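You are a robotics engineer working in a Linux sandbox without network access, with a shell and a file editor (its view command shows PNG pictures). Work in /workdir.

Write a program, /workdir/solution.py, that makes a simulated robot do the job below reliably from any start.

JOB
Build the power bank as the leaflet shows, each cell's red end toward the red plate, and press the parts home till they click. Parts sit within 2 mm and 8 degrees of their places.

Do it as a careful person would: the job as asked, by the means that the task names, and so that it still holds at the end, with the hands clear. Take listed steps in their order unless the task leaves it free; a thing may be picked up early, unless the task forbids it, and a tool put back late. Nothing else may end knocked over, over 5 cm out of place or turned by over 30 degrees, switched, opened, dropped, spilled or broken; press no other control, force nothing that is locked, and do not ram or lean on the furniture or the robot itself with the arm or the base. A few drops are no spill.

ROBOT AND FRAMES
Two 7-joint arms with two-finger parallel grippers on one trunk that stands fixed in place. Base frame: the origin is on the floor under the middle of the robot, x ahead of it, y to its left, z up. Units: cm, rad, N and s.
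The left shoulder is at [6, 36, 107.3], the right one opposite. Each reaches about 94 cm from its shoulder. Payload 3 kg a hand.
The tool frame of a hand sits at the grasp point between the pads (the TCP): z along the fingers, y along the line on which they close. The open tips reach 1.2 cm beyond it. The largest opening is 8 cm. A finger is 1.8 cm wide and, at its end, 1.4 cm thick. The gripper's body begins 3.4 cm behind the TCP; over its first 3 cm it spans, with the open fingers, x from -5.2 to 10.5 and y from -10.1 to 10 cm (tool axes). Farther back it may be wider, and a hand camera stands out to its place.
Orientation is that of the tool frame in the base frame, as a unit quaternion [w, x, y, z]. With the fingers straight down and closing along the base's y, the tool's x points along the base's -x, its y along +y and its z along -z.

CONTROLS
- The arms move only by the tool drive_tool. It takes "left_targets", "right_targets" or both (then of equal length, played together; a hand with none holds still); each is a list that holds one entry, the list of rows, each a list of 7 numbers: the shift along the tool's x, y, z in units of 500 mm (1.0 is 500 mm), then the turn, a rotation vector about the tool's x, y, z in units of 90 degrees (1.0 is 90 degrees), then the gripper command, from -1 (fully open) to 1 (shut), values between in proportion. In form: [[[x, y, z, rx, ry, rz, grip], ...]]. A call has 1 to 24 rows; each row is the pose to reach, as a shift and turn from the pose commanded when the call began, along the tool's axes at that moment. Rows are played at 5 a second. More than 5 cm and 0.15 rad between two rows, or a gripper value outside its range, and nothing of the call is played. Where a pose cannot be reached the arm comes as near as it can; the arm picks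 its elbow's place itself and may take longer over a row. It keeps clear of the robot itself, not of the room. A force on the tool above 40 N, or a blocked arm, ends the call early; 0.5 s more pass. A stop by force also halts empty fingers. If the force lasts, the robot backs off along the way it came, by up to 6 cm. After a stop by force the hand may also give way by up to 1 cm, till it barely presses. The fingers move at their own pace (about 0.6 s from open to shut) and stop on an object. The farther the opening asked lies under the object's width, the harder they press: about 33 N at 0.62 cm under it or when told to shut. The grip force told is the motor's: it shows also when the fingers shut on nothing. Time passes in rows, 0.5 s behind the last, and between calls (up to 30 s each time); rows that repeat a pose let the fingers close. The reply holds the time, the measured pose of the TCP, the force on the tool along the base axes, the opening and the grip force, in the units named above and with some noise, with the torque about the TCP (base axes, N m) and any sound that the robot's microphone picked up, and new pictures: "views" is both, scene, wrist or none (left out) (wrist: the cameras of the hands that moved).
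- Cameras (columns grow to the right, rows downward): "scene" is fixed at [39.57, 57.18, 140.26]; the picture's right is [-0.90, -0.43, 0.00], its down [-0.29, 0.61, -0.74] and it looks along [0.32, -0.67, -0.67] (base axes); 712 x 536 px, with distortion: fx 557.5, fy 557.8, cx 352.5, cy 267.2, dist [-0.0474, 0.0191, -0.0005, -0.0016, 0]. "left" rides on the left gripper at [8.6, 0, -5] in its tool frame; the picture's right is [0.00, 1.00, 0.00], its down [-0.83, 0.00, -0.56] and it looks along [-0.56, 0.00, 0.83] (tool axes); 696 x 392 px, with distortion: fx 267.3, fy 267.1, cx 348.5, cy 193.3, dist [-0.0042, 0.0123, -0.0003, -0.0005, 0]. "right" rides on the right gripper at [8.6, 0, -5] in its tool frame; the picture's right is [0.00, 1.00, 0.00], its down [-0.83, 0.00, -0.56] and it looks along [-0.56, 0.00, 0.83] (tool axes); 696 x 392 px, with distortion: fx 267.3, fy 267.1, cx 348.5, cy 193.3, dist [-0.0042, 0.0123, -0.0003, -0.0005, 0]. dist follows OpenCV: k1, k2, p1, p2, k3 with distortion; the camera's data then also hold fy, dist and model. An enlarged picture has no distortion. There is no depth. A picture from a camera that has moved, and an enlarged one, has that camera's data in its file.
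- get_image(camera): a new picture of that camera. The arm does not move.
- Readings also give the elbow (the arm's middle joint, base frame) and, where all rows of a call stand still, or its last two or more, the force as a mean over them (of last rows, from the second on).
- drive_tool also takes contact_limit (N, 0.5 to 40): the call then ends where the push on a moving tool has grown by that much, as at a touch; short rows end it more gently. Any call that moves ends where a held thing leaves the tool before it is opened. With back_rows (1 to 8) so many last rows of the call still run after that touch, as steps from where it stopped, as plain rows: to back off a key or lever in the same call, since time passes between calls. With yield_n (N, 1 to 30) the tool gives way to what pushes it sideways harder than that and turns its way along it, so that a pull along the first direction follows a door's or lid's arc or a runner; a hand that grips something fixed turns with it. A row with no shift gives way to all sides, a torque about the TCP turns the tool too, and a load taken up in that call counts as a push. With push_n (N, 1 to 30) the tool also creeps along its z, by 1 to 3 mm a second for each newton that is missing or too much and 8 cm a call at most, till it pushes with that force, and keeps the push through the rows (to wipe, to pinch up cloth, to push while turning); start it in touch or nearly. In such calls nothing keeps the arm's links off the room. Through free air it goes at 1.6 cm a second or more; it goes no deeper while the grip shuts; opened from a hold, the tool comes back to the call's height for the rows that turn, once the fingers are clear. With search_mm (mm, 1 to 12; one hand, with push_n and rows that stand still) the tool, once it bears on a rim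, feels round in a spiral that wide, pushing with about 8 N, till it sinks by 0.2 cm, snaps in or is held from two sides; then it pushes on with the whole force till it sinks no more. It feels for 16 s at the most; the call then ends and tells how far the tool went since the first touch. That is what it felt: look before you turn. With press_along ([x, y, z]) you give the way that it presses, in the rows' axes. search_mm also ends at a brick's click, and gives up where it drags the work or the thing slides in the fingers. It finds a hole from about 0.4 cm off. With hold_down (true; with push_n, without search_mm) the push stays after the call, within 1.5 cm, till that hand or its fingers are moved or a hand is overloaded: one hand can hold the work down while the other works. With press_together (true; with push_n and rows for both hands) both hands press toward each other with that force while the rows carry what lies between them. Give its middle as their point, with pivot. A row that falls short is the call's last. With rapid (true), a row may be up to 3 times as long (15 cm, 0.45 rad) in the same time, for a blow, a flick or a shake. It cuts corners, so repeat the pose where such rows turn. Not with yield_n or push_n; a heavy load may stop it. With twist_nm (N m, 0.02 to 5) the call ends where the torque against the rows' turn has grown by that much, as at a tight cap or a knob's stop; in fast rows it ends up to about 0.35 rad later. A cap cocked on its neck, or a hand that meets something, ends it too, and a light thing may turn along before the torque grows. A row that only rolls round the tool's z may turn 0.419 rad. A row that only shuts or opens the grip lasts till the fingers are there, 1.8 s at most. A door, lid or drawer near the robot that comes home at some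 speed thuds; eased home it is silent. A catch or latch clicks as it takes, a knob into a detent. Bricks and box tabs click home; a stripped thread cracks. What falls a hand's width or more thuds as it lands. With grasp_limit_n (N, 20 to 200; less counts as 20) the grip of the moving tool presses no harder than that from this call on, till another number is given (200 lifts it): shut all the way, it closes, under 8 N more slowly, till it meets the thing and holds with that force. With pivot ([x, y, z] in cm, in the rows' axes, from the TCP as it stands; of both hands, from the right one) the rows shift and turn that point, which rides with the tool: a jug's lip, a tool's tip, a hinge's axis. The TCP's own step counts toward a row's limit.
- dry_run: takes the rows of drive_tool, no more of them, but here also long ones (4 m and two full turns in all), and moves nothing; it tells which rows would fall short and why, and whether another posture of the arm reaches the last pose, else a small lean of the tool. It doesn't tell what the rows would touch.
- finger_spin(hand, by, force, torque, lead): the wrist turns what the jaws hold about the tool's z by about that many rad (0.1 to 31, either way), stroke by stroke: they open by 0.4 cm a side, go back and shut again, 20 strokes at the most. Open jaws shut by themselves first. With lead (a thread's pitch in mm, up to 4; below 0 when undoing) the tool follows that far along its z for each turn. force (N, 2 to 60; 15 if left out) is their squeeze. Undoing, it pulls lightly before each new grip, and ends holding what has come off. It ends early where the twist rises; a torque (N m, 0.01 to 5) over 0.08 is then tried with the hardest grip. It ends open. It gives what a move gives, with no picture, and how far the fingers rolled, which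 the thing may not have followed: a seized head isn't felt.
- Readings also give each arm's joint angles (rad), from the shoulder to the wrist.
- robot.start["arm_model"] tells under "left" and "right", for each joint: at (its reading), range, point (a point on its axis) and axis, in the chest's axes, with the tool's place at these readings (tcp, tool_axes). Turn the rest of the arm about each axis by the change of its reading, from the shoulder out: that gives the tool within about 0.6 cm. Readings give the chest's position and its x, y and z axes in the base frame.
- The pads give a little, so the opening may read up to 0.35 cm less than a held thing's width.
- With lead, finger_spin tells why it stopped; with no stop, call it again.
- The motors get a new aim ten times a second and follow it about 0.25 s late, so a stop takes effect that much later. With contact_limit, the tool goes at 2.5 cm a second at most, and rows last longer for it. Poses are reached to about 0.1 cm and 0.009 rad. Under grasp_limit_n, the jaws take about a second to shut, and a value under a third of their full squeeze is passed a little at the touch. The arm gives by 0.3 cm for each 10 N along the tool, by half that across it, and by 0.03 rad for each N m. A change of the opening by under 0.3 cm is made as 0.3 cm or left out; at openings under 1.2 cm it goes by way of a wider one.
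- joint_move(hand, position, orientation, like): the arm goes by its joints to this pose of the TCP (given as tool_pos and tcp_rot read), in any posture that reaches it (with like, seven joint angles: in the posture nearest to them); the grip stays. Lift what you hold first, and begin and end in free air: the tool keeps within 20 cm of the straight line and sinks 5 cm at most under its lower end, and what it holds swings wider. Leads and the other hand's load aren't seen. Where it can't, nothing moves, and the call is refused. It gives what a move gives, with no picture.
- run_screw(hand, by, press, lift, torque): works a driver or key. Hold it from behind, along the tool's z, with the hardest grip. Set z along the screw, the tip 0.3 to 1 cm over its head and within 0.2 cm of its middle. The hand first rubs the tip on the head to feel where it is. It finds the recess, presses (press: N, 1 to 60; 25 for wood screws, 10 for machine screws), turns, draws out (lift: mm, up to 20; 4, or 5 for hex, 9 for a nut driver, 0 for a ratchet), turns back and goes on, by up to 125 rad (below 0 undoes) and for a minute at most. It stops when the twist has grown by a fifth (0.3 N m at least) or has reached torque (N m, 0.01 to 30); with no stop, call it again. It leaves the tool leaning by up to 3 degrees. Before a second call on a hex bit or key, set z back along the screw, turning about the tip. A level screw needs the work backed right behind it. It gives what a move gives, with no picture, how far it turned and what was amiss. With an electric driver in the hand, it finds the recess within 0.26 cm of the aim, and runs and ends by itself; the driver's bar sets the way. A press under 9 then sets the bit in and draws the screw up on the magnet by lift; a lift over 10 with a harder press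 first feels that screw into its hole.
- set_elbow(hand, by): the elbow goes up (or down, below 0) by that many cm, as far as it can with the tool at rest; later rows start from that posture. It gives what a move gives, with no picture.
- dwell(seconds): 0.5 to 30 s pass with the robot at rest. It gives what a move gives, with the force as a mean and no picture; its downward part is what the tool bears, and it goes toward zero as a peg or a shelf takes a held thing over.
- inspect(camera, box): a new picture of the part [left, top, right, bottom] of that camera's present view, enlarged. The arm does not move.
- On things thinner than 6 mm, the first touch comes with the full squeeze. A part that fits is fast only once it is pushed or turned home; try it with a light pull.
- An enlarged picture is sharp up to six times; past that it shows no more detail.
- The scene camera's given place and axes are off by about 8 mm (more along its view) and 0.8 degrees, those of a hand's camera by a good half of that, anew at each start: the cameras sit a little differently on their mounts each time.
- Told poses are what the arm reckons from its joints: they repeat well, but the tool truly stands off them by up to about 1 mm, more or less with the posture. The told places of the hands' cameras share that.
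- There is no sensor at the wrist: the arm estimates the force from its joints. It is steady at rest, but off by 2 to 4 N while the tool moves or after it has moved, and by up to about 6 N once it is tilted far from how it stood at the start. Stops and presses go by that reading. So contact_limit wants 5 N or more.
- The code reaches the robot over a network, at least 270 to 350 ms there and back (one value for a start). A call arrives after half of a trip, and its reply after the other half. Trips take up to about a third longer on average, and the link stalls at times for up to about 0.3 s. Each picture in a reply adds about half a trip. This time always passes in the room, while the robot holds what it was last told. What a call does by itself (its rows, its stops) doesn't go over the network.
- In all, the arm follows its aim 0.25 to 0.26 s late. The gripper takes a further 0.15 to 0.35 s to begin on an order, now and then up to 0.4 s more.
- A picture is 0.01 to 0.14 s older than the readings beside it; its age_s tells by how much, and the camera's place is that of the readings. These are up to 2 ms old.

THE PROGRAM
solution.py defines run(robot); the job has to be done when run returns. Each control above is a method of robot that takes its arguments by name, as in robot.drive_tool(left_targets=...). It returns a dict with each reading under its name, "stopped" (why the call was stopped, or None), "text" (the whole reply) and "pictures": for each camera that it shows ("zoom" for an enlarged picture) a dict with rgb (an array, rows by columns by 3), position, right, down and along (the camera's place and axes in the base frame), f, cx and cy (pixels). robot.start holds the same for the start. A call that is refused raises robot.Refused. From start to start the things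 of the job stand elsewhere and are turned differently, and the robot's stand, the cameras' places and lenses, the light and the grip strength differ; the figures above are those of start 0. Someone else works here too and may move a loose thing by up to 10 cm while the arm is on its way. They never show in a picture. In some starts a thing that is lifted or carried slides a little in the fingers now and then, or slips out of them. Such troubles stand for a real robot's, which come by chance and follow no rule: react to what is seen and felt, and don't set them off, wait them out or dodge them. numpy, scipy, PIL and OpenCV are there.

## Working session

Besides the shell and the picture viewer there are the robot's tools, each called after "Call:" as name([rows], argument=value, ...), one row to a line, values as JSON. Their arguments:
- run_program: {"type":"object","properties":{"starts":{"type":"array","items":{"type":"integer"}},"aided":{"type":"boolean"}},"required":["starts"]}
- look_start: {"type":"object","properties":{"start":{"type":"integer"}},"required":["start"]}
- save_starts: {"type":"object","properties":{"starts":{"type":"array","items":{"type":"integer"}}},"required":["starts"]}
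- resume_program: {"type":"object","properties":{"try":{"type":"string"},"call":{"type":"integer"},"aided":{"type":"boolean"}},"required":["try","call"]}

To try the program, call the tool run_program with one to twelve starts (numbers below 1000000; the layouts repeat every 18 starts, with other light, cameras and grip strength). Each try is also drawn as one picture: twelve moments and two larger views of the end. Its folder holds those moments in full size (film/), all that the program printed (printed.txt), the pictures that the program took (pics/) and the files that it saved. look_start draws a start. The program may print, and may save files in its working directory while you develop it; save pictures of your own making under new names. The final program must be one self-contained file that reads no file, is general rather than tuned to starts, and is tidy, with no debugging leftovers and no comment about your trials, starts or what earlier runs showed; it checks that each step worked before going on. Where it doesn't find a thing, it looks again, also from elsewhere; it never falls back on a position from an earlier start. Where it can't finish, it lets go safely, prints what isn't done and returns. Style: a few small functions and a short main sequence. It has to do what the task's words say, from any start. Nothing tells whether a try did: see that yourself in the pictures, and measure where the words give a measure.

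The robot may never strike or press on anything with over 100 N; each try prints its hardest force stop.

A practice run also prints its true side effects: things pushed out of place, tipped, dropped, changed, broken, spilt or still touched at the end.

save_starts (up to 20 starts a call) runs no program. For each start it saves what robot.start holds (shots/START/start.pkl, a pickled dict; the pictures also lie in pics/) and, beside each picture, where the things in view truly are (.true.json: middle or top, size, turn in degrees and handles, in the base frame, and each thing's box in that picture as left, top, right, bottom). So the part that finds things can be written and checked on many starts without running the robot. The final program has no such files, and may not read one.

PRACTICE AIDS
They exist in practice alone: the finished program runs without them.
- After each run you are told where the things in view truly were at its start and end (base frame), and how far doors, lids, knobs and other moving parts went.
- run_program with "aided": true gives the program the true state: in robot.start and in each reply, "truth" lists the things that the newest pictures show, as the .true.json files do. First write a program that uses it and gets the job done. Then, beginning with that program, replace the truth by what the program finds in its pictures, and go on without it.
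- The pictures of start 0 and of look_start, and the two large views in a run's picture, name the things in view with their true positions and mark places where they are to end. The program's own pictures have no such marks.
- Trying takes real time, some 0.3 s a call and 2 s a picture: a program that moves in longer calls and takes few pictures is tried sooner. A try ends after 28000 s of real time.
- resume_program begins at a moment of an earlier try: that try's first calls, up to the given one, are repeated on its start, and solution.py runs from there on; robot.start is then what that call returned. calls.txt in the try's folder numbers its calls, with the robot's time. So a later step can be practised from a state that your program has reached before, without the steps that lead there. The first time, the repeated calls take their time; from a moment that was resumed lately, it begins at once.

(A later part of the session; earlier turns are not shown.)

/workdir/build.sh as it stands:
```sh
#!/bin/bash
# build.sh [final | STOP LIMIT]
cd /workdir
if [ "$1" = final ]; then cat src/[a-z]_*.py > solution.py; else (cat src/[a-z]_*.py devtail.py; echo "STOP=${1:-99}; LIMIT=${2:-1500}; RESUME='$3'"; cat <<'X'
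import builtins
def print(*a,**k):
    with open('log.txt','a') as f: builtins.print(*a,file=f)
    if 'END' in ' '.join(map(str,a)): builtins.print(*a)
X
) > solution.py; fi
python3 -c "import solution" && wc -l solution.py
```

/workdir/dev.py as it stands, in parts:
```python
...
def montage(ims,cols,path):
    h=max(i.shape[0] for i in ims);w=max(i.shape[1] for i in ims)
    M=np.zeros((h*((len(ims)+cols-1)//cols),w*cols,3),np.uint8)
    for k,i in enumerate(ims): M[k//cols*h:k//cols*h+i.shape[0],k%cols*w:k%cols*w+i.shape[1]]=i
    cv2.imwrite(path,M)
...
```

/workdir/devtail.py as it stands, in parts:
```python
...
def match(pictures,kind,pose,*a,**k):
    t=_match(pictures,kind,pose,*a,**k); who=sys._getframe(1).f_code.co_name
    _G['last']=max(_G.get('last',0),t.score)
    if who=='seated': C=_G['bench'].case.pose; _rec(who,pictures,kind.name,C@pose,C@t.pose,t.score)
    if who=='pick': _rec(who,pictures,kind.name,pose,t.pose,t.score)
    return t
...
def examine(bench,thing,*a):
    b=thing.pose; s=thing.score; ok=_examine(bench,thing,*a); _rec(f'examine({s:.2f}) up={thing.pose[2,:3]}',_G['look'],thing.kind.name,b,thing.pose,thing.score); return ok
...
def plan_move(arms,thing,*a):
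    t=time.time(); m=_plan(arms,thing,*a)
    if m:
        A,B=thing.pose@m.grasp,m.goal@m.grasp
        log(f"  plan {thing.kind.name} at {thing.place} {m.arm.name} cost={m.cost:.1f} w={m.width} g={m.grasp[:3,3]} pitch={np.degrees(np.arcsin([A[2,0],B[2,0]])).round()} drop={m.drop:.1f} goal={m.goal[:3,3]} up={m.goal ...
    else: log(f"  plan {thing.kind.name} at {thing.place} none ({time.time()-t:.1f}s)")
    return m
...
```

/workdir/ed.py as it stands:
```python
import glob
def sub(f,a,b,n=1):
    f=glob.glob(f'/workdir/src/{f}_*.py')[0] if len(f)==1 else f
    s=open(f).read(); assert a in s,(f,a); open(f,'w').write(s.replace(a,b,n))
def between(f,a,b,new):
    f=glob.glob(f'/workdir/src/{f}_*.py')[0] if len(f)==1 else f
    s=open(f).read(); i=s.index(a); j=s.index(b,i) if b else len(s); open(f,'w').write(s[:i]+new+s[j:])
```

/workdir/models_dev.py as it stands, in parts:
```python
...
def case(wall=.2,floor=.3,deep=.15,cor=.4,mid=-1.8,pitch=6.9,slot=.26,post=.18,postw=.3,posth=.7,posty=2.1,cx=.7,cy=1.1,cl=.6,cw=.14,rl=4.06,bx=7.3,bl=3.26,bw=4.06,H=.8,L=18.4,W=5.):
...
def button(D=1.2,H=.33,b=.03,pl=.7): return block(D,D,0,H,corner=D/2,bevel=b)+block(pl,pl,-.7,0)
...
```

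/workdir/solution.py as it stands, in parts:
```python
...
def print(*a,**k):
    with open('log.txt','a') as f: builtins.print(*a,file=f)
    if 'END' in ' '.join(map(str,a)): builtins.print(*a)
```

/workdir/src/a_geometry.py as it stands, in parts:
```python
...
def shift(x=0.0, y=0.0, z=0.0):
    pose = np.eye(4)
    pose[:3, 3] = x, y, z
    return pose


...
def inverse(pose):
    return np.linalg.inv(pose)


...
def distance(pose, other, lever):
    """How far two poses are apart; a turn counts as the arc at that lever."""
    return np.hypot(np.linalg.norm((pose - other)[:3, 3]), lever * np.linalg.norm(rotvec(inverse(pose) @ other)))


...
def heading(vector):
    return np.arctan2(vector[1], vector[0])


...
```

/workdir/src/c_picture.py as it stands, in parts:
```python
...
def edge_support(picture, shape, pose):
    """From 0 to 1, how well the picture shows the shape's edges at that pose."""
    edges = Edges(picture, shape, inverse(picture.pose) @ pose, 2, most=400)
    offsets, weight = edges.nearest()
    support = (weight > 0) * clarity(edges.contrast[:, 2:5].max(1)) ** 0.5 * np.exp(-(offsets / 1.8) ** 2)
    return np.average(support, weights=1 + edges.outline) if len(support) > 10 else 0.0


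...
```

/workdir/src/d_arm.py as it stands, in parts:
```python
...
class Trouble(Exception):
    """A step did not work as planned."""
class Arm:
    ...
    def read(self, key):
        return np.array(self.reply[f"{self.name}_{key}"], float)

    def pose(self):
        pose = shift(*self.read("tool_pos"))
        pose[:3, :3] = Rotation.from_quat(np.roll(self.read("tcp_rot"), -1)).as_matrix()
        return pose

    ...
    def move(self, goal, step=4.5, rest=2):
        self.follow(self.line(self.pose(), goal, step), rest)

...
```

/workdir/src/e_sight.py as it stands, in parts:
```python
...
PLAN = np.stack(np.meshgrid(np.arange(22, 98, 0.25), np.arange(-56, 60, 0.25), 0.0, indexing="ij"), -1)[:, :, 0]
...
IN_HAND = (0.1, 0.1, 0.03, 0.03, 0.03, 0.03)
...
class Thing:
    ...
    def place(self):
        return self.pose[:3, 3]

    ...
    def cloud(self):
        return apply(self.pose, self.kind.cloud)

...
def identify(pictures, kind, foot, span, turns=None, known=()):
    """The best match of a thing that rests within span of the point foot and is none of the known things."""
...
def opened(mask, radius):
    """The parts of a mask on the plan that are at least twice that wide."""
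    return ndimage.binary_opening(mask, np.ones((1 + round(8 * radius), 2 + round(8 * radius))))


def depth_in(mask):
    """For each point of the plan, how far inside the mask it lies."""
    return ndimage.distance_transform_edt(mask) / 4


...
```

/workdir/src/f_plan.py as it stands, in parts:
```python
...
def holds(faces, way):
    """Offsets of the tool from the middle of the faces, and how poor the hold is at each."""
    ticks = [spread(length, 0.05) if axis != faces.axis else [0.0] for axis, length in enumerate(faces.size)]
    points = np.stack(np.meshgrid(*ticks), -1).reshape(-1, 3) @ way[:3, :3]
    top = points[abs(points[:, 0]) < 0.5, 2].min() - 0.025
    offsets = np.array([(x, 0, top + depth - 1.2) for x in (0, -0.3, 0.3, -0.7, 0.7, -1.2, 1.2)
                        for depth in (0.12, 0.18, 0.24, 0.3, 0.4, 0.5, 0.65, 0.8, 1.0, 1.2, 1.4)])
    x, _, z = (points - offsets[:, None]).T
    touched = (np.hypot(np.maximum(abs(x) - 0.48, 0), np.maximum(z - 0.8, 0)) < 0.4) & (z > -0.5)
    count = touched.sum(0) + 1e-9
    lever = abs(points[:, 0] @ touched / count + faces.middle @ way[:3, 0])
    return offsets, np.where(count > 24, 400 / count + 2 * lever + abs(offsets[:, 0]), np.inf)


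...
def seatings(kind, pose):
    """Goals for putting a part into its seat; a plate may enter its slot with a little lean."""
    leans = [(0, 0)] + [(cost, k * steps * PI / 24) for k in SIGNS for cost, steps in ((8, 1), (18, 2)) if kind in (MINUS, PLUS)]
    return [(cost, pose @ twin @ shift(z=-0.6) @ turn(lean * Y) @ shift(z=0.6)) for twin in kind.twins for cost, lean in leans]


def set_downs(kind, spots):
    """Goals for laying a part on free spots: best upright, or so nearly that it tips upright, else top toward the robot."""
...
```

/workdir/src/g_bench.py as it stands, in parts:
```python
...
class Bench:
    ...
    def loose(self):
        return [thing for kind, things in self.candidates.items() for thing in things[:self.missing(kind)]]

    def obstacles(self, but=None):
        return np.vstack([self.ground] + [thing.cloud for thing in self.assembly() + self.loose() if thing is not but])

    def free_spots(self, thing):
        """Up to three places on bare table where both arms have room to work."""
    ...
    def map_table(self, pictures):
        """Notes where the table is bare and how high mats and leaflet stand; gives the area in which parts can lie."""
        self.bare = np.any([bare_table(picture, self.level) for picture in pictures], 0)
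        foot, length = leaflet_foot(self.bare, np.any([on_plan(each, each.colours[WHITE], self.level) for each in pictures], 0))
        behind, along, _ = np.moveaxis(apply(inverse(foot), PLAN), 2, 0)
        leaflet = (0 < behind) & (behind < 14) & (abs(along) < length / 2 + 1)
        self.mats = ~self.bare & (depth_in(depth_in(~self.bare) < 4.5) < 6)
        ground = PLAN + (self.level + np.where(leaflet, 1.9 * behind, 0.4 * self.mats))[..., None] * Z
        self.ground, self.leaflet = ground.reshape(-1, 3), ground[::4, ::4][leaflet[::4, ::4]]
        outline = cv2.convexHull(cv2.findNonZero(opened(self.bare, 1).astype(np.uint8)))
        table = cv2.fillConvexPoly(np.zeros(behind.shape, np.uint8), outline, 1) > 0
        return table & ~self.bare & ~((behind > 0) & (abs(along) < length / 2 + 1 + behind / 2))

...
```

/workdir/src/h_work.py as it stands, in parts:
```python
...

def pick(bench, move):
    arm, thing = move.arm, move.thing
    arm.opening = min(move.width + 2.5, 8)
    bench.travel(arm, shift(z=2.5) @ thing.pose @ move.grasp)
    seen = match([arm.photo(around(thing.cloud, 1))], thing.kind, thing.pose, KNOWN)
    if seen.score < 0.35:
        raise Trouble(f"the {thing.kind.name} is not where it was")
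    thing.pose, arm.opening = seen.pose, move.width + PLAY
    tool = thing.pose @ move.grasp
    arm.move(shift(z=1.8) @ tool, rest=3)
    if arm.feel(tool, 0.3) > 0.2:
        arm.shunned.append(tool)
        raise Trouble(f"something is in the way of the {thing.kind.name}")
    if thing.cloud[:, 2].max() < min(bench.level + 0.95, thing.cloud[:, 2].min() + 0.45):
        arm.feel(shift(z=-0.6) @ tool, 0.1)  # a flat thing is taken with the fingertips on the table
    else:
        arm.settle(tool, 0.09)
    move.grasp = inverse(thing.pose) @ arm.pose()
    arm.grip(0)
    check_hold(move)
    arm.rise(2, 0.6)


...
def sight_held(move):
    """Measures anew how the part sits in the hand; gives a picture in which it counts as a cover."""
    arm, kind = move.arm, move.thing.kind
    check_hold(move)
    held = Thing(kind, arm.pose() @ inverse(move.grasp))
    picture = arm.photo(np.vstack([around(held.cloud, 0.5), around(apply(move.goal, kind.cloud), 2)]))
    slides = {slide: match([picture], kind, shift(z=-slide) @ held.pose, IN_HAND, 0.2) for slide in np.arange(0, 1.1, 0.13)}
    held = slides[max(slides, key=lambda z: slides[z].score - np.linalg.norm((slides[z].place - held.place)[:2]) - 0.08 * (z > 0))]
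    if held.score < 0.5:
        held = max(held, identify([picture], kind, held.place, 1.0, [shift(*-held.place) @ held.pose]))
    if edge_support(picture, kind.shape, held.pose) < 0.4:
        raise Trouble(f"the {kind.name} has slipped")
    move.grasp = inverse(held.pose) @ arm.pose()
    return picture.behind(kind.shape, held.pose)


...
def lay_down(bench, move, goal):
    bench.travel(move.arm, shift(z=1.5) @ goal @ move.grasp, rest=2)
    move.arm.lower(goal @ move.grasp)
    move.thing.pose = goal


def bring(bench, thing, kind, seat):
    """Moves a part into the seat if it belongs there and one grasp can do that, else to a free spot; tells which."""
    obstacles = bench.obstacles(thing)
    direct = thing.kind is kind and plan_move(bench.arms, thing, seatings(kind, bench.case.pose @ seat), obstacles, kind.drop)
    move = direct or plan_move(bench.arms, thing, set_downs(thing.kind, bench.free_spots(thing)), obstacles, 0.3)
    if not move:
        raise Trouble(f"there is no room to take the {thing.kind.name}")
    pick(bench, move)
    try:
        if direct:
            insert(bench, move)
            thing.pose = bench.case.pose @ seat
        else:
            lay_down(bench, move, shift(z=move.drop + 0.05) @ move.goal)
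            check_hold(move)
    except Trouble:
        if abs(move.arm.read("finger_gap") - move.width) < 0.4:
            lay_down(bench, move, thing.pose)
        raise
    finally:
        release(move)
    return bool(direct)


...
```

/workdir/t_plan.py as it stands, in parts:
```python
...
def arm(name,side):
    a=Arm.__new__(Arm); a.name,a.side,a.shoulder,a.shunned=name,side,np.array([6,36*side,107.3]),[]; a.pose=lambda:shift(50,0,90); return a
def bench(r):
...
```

View /workdir/pics/p1.png

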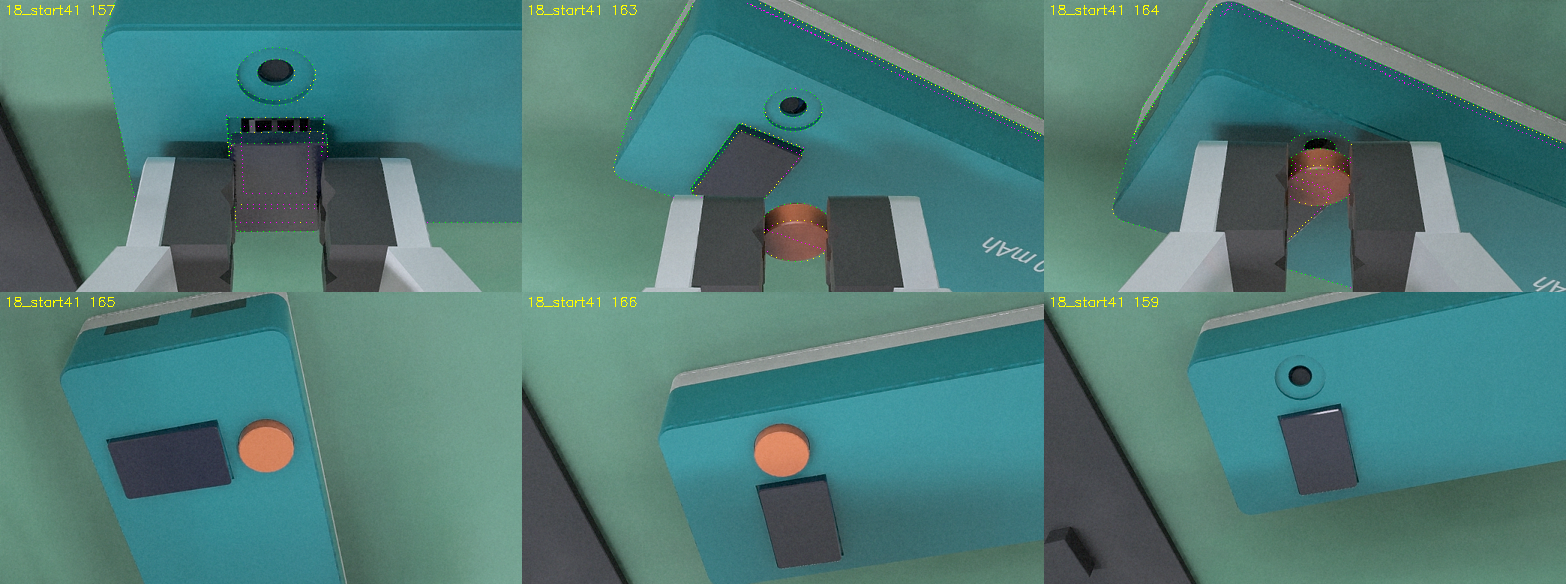

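```bash
cd /workdir
python3 - <<'E'
from ed import *
between('h','    slides = {slide','    move.grasp = inverse(held.pose) @ arm.pose()\n    return picture','''    options = [match([picture], kind, shift(z=-slide) @ held.pose, IN_HAND, 0.2) for slide in np.arange(0, 1.1, 0.13)]
    if max(options).score < 0.5:
        options.append(identify([picture], kind, held.place, 1.0, [shift(*-held.place) @ held.pose]))
    for option in options:
        option.score = (option.score + edge_support(picture, kind.shape, option.pose)) / 2
    held = max(options, key=lambda each: each.score - min(np.linalg.norm((each.place - held.place)[:2]), 0.15) + 0.08 * (each is options[0]))
    if held.score < 0.28:
        raise Trouble(f"the {kind.name} has slipped")
''')
E
cat t_plan.py; (time python3 t_sur.py) 2>&1 | tail -22 | cut -c1-150
```

```text
from dev import *
import pickle,sys,time
from multiprocessing import Pool
B=pickle.load(open('benches.pkl','rb'))
def arm(name,side):
    a=Arm.__new__(Arm); a.name,a.side,a.shoulder,a.shunned=name,side,np.array([6,36*side,107.3]),[]; a.pose=lambda:shift(50,0,90); return a
def bench(r):
    b=Bench.__new__(Bench); vars(b).update(B[r]); b.case=Thing(CASE,b.case); b.fitted=[]
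    b.candidates={KINDS[k]:[Thing(KINDS[k],*t) for t in v] for k,v in b.candidates.items()}; b.arms=[arm('left',1),arm('right',-1)]
    tr=json.load(open(r+'/truth.json'))
    for k,v in b.candidates.items():
        c=np.array([t['centre'] for t in tr if k.name in t['name']])
        if len(c):
            v[:]=[t for t in v if np.linalg.norm(c-t.place,axis=1).min()<1]
            for t in v: t.pose=t.pose.copy(); t.pose[:3,3]=c[np.linalg.norm(c-t.place,axis=1).argmin()]
    return b
def one(r):
    b=bench(r); o=[]; tm=0
    for kind in STEPS:
        for seat in kind.seats:
            for n in range(4):
                th=b.candidates[kind][:1]
                th=([x for u in [b.case]+th for x in b.loose() if x.kind.radius<u.kind.radius and u.spans(x.place)]+th)[0]
                t0=time.time(); ob=b.obstacles(th)
                d=th.kind is kind and plan_move(b.arms,th,seatings(kind,b.case.pose@seat),ob,kind.drop)
                m=d or plan_move(b.arms,th,set_downs(th.kind,b.free_spots(th)),ob,.3); tm=max(tm,time.time()-t0)
                if not m: o.append(th.kind.name[:4]+':NONE'); break
                p=np.degrees(np.arcsin([(th.pose@m.grasp)[2,0],(m.goal@m.grasp)[2,0]]))
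                o.append(f"{th.kind.name[:3]}:{m.cost:.0f}"+(f"w{m.width}" if m.width!=th.kind.faces[0].size[th.kind.faces[0].axis] else '')+(f"p{p[0]:.0f}/{p[1]:.0f}" if abs(p).max()>10 else '')+(f"d{m.drop*10:.0f}" if m.drop else '')+('' if d else f'>{m.goal[2,2]:.2f}'))
                if d: break
                th.pose=max(th.kind.rests,key=lambda q:max(np.trace((q@t)[:3,:3].T@m.goal[:3,:3]) for t in th.kind.twins)); th.pose=shift(*m.goal[:2,3],b.level)@th.pose
            b.candidates[kind].pop(0); b.fitted.append((kind,seat))
    print(r[-2:],f'{tm:.0f}s',*o,flush=True)
if __name__=='__main__':
    with Pool(2) as p: p.map(one,[r for r in B if not sys.argv[1:] or r[-2:] in sys.argv[1:]],1)
38 13s case 0.70 0.4 0.70 lid 80/0 cell 80/0 crad 84/48 boar 86/0 clam 89/0 minu 100/0 plus 100/0 mete 86/52 wind 63/0 swit 71/0 butt 81/55 wb 5.4 L45
39 15s case 0.72 0.5 0.74 lid 76/0 cell 84/0 crad 86/46 boar 91/0 clam 91/0 minu 100/0 plus 100/0 mete 80/54 wind 72/0 swit 58/0 butt 86/53 wb 5.6 L44
40 15s case 0.69 0.7 0.75 lid 87/0 cell 76/0 crad 84/44 boar 89/37 clam 90/0 minu 100/0 plus 100/0 mete 85/68 wind 82/0 swit 67/0 butt 84/42 wb 5.6 L4
41 14s case 0.74 0.5 0.76 lid 87/0 cell 80/0 crad 91/47 boar 85/43 clam 92/0 minu 100/0 plus 100/0 mete 92/51 wind 65/0 swit 74/0 butt 86/46 wb 5.1 L4
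42 13s case 0.76 0.4 0.70 lid 88/44 cell 78/0 crad 84/40 boar 85/0 clam 85/0 minu 100/0 plus 100/0 mete 91/54 wind 58/0 swit 88/0 butt 84/55 wb 5.6 L4
43 14s case 0.78 0.6 0.75 lid 89/0 cell 81/0 crad 90/51 boar 77/46 clam 82/0 minu 100/0 plus 100/0 mete 94/0 wind 69/0 swit 67/0 butt 84/41 wb 5.6 L46
45 13s case 0.79 0.6 0.80 lid 85/0 cell 91/0 crad 96/43 boar 81/0 clam 90/0 minu 100/0 plus 100/0 mete 84/55 wind 74/0 swit 84/0 butt 78/0 wb 5.6 L44
44 15s case 0.71 0.8 0.81 lid 89/0 cell 82/0 crad 79/40 boar 83/47 clam 91/0 minu 100/0 plus 100/0 mete 86/59 wind 77/0 swit 65/0 butt 83/55 wb 5.6 L4
46 13s case 0.65 1.6 0.81 lid 87/0 cell 75/0 crad 94/48 boar 85/0 clam 89/0 minu 100/0 plus 100/0 mete 80/45 wind 68/0 swit 83/0 butt 88/44 wb 5.7 L44
47 13s case 0.70 0.4 0.69 lid 89/0 cell 85/0 crad 89/49 boar 85/0 clam 87/0 minu 100/0 plus 100/0 mete 94/43 wind 72/0 swit 47/0 butt 78/73 wb 5.7 L46
49 14s case 0.77 0.4 0.78 lid 86/0 cell 76/0 crad 88/50 boar 88/0 clam 88/0 minu 100/0 plus 100/0 mete 85/44 wind 71/0 swit 82/0 butt 82/53 wb 5.6 L45
48 17s case 0.78 0.2 0.81 lid 89/35 cell 85/0 crad 90/42 boar 88/0 clam 91/0 minu 100/0 plus 100/0 mete 73/73!! wind 59/0 swit 79/0 butt 74/43 wb 5.6 
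50 14s case 0.78 0.6 0.79 lid 88/0 cell 89/0 crad 87/39 boar 80/36 clam 90/0 minu 100/0 plus 100/0 mete 91/67 wind 59/0 swit 55/0 butt 89/60 wb 5.6 L4
51 17s case 0.72 0.8 0.75 lid 80/0 cell 84/0 crad 88/44 boar 88/46 clam 88/0 minu 100/0 plus 100/0 mete 82/65 wind 54/0 swit 79/0 butt 87/0 wb 5.6 L44
52 14s case 0.62 0.1 0.62 lid 70/0 cell 88/0 crad 83/46 boar 81/50 clam 88/0 minu 100/0 plus 100/0 mete 87/58 wind 71/0 swit 72/0 butt 85/62 wb 5.6 L4
53 13s case 0.73 0.5 0.75 lid 90/0 cell 87/0 crad 84/40 boar 81/37 clam 84/0 minu 100/0 plus 100/0 mete 86/56 wind 60/0 swit 80/0 butt 79/51 wb 5.8 L4
55 14s case 0.71 0.2 0.70 lid 86/0 cell 76/0 crad 89/54 boar 91/0 clam 82/0 minu 100/0 plus 100/0 mete 86/50 wind 67/0 swit 77/0 butt 79/0 wb 5.6 L45
54 19s case 0.62 0.5 0.76 lid 77/0 cell 89/0 crad 84/40 boar 78/47 clam 90/0 minu 100/0 plus 100/0 mete 69/64!! wind 67/0 swit 90/0 butt 84/67 wb 5.6 

real	2m10.374s
user	4m15.249s
sys	0m1.264s
```

```bash
cd /workdir && (time python3 t_plan.py) 2>&1 | tail -22 | cut -c1-330
```

```text
38 8s cra:14w0.28p-24/-22 cra:3w0.28 min:3 min:3 plu:2 cel:7d8 cel:6d8 cel:4w1.84d4 cel:7d9 cla:2 cla:3p15/15 boa:8 swi:7p-30/45>0.97 swi:2 met:6w2.2p-30/45>0.97 met:5d4 lid:4 win:8w2.5d1 but:10d1
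39 10s cra:3w0.28 cra:8w0.28p-23/-22 min:2 min:2 plu:2 cel:6d8 cel:7p-15/-0d9 cel:7d9 cel:7d9 cla:7w1.4 cla:2 boa:6 swi:26w1.61>0.00 swi:8p45/-30>0.97 swi:2 met:15w2.2p23/-38d2>0.87 met:5d4 lid:1 win:8w2.5d1 but:9d1
40 8s cra:4w0.28 cra:3w0.28 min:2 min:12w4.26 plu:2 cel:5w1.84d4 cel:6d8 cel:4w1.84d4 cel:8w1.84d13 cla:2 cla:2 boa:6 swi:23p-30/45>-0.26 swi:7p-30/45>0.97 swi:2 met:18w1.6>0.00 met:6w2.2p-30/45>0.97 met:6w2.2d4 lid:1 win:8w2.5d1 but:15d1
41 6s cra:3w0.28 cra:3w0.28 min:2 min:2 plu:2 cel:6d8 cel:6d8 cel:7d9 cel:7d9 cla:2 cla:9w1.4 boa:6 swi:27w1.61p-15/-15>0.00 swi:7p-30/45>0.97 swi:2 met:6w2.2p-30/45>0.97 met:5d4 lid:1 win:8d1 but:10d1
42 8s cra:3w0.28 cra:3w0.28 min:2 min:2 plu:2 cel:4w1.84d4 cel:7d8 cel:4w1.84d4 cel:7d9 cla:2 clam:NONE boa:6 swi:8p-30/45>0.97 swi:2 met:19>0.00 met:5p45/-30>0.97 met:5d4 lid:1 win:8w2.5d1 but:10d1
43 8s cra:3w0.28 cra:3w0.28 min:2 min:3 plu:2 cel:4w1.84d4 cel:7p-15/-0d9 cel:4w1.84d4 cel:6d9 cla:8w1.4 cla:2 boa:6 swi:8p-30/45>0.97 swi:2 met:18w1.6>0.00 met:6w2.2p-30/45>0.97 met:5d4 lid:1 win:8d1 but:10d1
45 8s cra:3w0.28 cra:3w0.28 min:3 min:4p-15/-15 plu:3 cel:5w1.84d4 cel:7d8 cel:5w1.84d5 cel:9p-15/-15d10 cla:2 cla:2 boa:6 swi:8p45/-30>0.97 swi:2 met:8w2.2p-30/45>0.97 met:5d4 lid:2 win:8w2.5d1 but:10d1
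44 13s cra:3w0.28 swi:12p-23/45>0.92 cra:3w0.28 min:2 min:2 plu:2 cel:5w1.84d3 cel:7d8 cel:6w1.84d4 cel:7d9 cla:2 cla:2 boa:6 swi:2 met:6w2.2p-30/45>0.97 met:5d4 lid:1 win:8w2.5d1 but:9d1
47 5s cra:4w0.28 cra:3w0.28 min:3 min:4p-15/-15 plu:3 cel:4w1.84d4 cel:6d8 cel:10w1.84d5 cel:7p-0/-15d10 cla:1 cla:5p-15/-15 boa:6 swi:23>0.00 swi:7p-30/45>0.97 swi:2 met:6w2.2p-30/45>0.97 met:5d4 lid:1 win:10d1 but:11d1
46 6s cra:3w0.28 cra:3w0.28 min:2 min:2 plu:2 cel:4w1.84d4 cel:6d8 cel:5w1.84d4 cel:7d9 cla:2 cla:7w1.4 boa:6 swi:20>0.00 swi:7p-30/45>0.97 swi:2 met:6p-31/45>0.97 met:5d4 lid:1 win:8d1 but:8d1
49 7s swi:9p-30/45>0.97 cra:3w0.28 cra:8w0.28p-30/-30 min:3 min:3 plu:3 cel:5w1.84d4 cel:7d8 cel:4w1.84d4 cel:7d9 cla:11w1.4p-30/-30 cla:10w1.4p-22/-22 boa:6 swi:2 met:6w2.2p-30/45>0.97 met:5d4 lid:1 win:8w2.5d1 but:10d1
48 7s cra:3w0.28 cra:3w0.28 min:3 min:3 plu:3 cel:4w1.84d4 cel:6d8 cel:5w1.84d4 cel:7d9 cla:2 cla:3 boa:6 swi:7p-30/45>0.97 swi:2 met:5w2.2p-30/45>0.97 met:5d4 lid:1 win:8w2.5d1 but:10d1
50 8s swi:18p-30/37d3>0.92 cra:4w0.28 cra:3w0.28 min:2 min:3 plu:2 cel:6w1.84d5 cel:6d8 cel:4w1.84d4 cel:7d9 cla:2 cla:2 boa:6 swi:2 met:7w2.2p-23/45>0.92 met:5d4 lid:1 win:9w2.5d1 but:10d1
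51 5s cra:3w0.28 cra:9w0.28p-23/-22 min:3 min:3 plu:3 cel:4w1.84d4 cel:6d8 cel:4w1.84d4 cel:7d9 cla:3 cla:3 boa:6 swi:10p-30/37d3>0.92 swi:2 met:8w2.2p30/-37d1>0.92 met:5d4 lid:1 win:11d1 but:11p-15/-15d1
53 3s swi:19p-22/45d3>0.92 cra:3w0.28 cra:6w0.28p-16/-15 min:3 min:4 plu:3 cel:4w1.84d4 cel:10p30/-0d8 cel:4w1.84d4 cel:7p0/-15d10 cla:6p-15/-15 cla:3p-15/-15 boa:6 swi:2 met:6w2.2p-23/45>0.92 met:5d4 lid:1 win:14d1 but:12p-15/-15d1
52 6s cra:4w0.28 cra:4w0.28 min:2 min:2 plu:2 cel:4w1.84d4 cel:6d8 cel:4w1.84d4 cel:6d9 cla:3 cla:2 boa:8 swi:7p-30/45>0.97 swi:2 met:20w1.6p-15/-15>0.00 met:6w2.2p-30/45>0.97 met:5d4 lid:2 win:9d1 but:11d1
54 6s cra:3w0.28 cra:5w0.28p-16/-15 min:4p-23/-22 min:7p-30/-30 plu:5p-23/-22 cel:5w1.84d4 cel:8p0/-15d10 cel:4w1.84d4 cel:17w1.84p36/37>0.97 cel:6d9 cla:5p-15/-15 cla:15w1.4p37/37 boa:6 swi:8p-30/45>0.97 swi:3 met:21w1.6p-15/-15>0.00 met:6w2.2p-30/45>0.97 met:5d4 lid:2 win:10d1 but:11d1
55 7s cra:4w0.28 cra:3w0.28 min:3p-15/-15 min:4p-15/-15 plu:3p-15/-15 cel:5w1.84d4 cel:7d8 cel:7w1.84d4 cel:9p-22/8d9 cla:4p-15/-15 cla:7p-30/-30 boa:6 swi:7p-30/45>0.97 swi:2 met:6w2.2p45/-30>0.97 met:5d4 lid:9p30/30 win:8w2.5d1 but:10d1

real	4m45.492s
user	9m17.585s
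sys	0m2.592s
```

```bash
cd /workdir && cat > t_l6.py <<'E'
exec(open('t_plan.py').read().split("def one")[0])
r=[r for r in B if r.endswith('42')][0]; b=bench(r)
for t in [b.case]+b.loose(): print(t.kind.name,t.place.round(1),np.degrees(heading(t.pose[:3,0])).round(),t.pose[2,:3].round(1))
im=np.clip((b.ground[:,2]-b.level).reshape(PLAN.shape[:2])*[150],0,255).astype(np.uint8); im=cv2.cvtColor(cv2.resize(im,None,fx=2,fy=2,interpolation=0),8)
for t in [b.case]+b.loose():
    u=((t.cloud[:,:2]-PLAN[0,0,:2])*8).astype(int); im[u[:,0],u[:,1]]=(0,200,255)
a=cv2.imread(r+'/right_s1.png'); a=cv2.resize(a,None,fx=.55,fy=.55)
montage([im[::-1,::-1][:500,150:800],a],2,'pics/p1.png')
E
python3 t_l6.py
```

```text
case [58.9  1.7 73.7] -89.0 [0. 0. 1.]
lid [ 46.4 -12.7  74.1] -80.0 [-0.  0.  1.]
cell [53.6 30.9 74.1] -31.0 [-0. -0.  1.]
cell [57.1 36.7 74.1] -15.0 [-0.  0.  1.]
cell [44.5 26.2 74.5] 96.0 [-0.  0.  1.]
cell [67.6 36.8 74.1] 6.0 [-0. -0.  1.]
cradle [46.6  6.  73.8] 89.0 [-0.  0.  1.]
cradle [70.2  8.6 73.8] 167.0 [-0. -0.  1.]
board [ 57.9 -14.3  74.9] -88.0 [-0.  0.  1.]
clamp [66.9  2.9 73.8] 90.0 [ 0. -0.  1.]
clamp [71.3 -1.9 73.8] 96.0 [ 0. -0.  1.]
minus plate [68.2 17.7 74.6] 94.0 [-0.  0.  1.]
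minus plate [67.7 26.1 74.6] 94.0 [-0.  0.  1.]
plus plate [68.  21.9 74.6] 94.0 [-0.  0.  1.]
meter [71.2 -3.8 74.3] 97.0 [ 0.  1. -0.]
window [ 70.7 -13.1  74.5] 92.0 [-0. -0.  1.]
switch [52.6  6.4 73.7] 95.0 [0. 1. 0.]
button [ 70.8 -18.7  74.6] 10.0 [ 0. -0.  1.]
```

View /workdir/pics/p1.png

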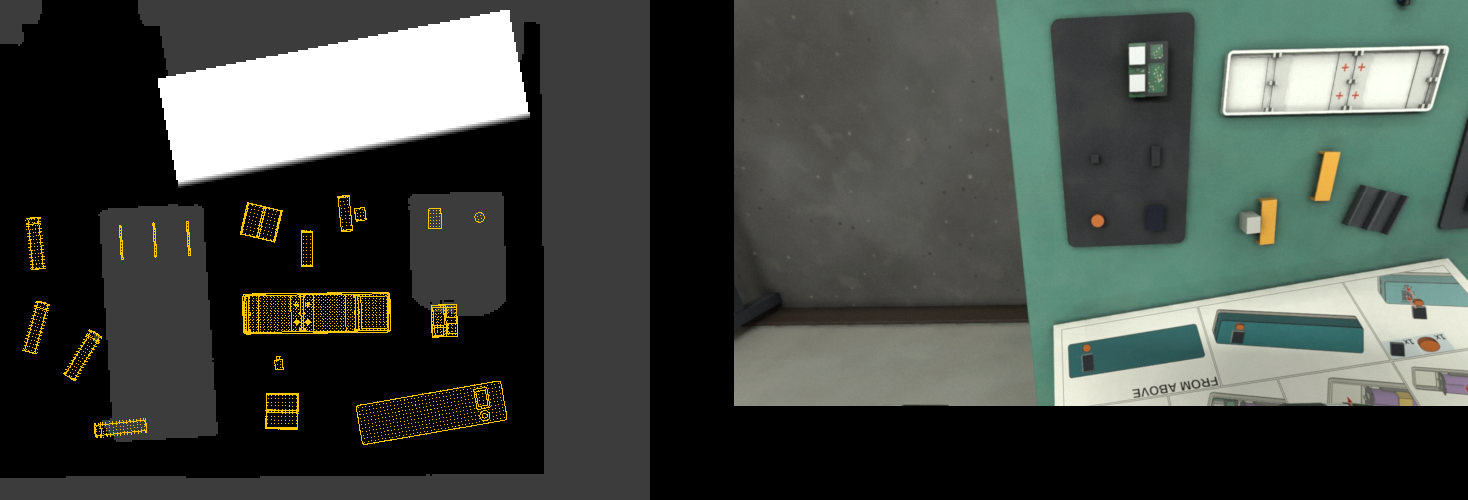

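```bash
cd /workdir && python3 - <<'E'
from ed import *
sub('f','0.7, -1.2, 1.2)','0.7, -1.2, 1.2, -1.9, 1.9)')
sub('g','''        self.mats = ~self.bare & (depth_in(depth_in(~self.bare) < 4.5) < 6)''','''        self.mats = ~self.bare & (depth_in(depth_in(~opened(self.bare, 1)) < 4.5) < 6)''')
between('h','def bring(','    pick(bench, move)','''def clearing_move(bench, thing):
    """A move that lays the thing on a free spot, or else one of its neighbours."""
    for other in sorted(bench.loose(), key=lambda each: distance(each.pose, thing.pose, 0))[:3]:
        if other is thing or examine(bench, other):
            if move := plan_move(bench.arms, other, set_downs(other.kind, bench.free_spots(other)), bench.obstacles(other), 0.3):
                return move
    raise Trouble(f"there is no room to take the {thing.kind.name}")


def bring(bench, thing, kind, seat):
    """Moves a part into the seat if it belongs there and one grasp can do that, else to a free spot; tells which."""
    direct = thing.kind is kind and plan_move(bench.arms, thing, seatings(kind, bench.case.pose @ seat), bench.obstacles(thing), kind.drop)
    move = direct or clearing_move(bench, thing)
''')
sub('h','lay_down(bench, move, thing.pose)','lay_down(bench, move, move.thing.pose)')
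E
cat > t_m.py <<'E'
exec(open('t_plan.py').read().split("def one")[0])
ims=[]
for r in B:
    b=bench(r); m=~b.bare & (depth_in(depth_in(~opened(b.bare, 1)) < 4.5) < 6)
    im=np.dstack([m*200,b.bare*120,b.mats*200]).astype(np.uint8)
    ims.append(cv2.resize(im[::-1,::-1][30:260,30:400],None,fx=.65,fy=.65))
montage(ims,6,'pics/p1.png')
E
python3 t_m.py; python3 t_plan.py 42; ./build.sh 99 4000
```

```text
42 8s cra:3w0.28 cra:3w0.28 min:2 min:2 plu:2 cel:4w1.84d4 cel:7d8 cel:4w1.84d4 cel:7d9 cla:2 cla:19w1.4 boa:6 swi:8p-30/45>0.97 swi:2 met:19>0.00 met:5p45/-30>0.97 met:5d4 lid:1 win:8w2.5d1 but:10d1
1516 solution.py
```

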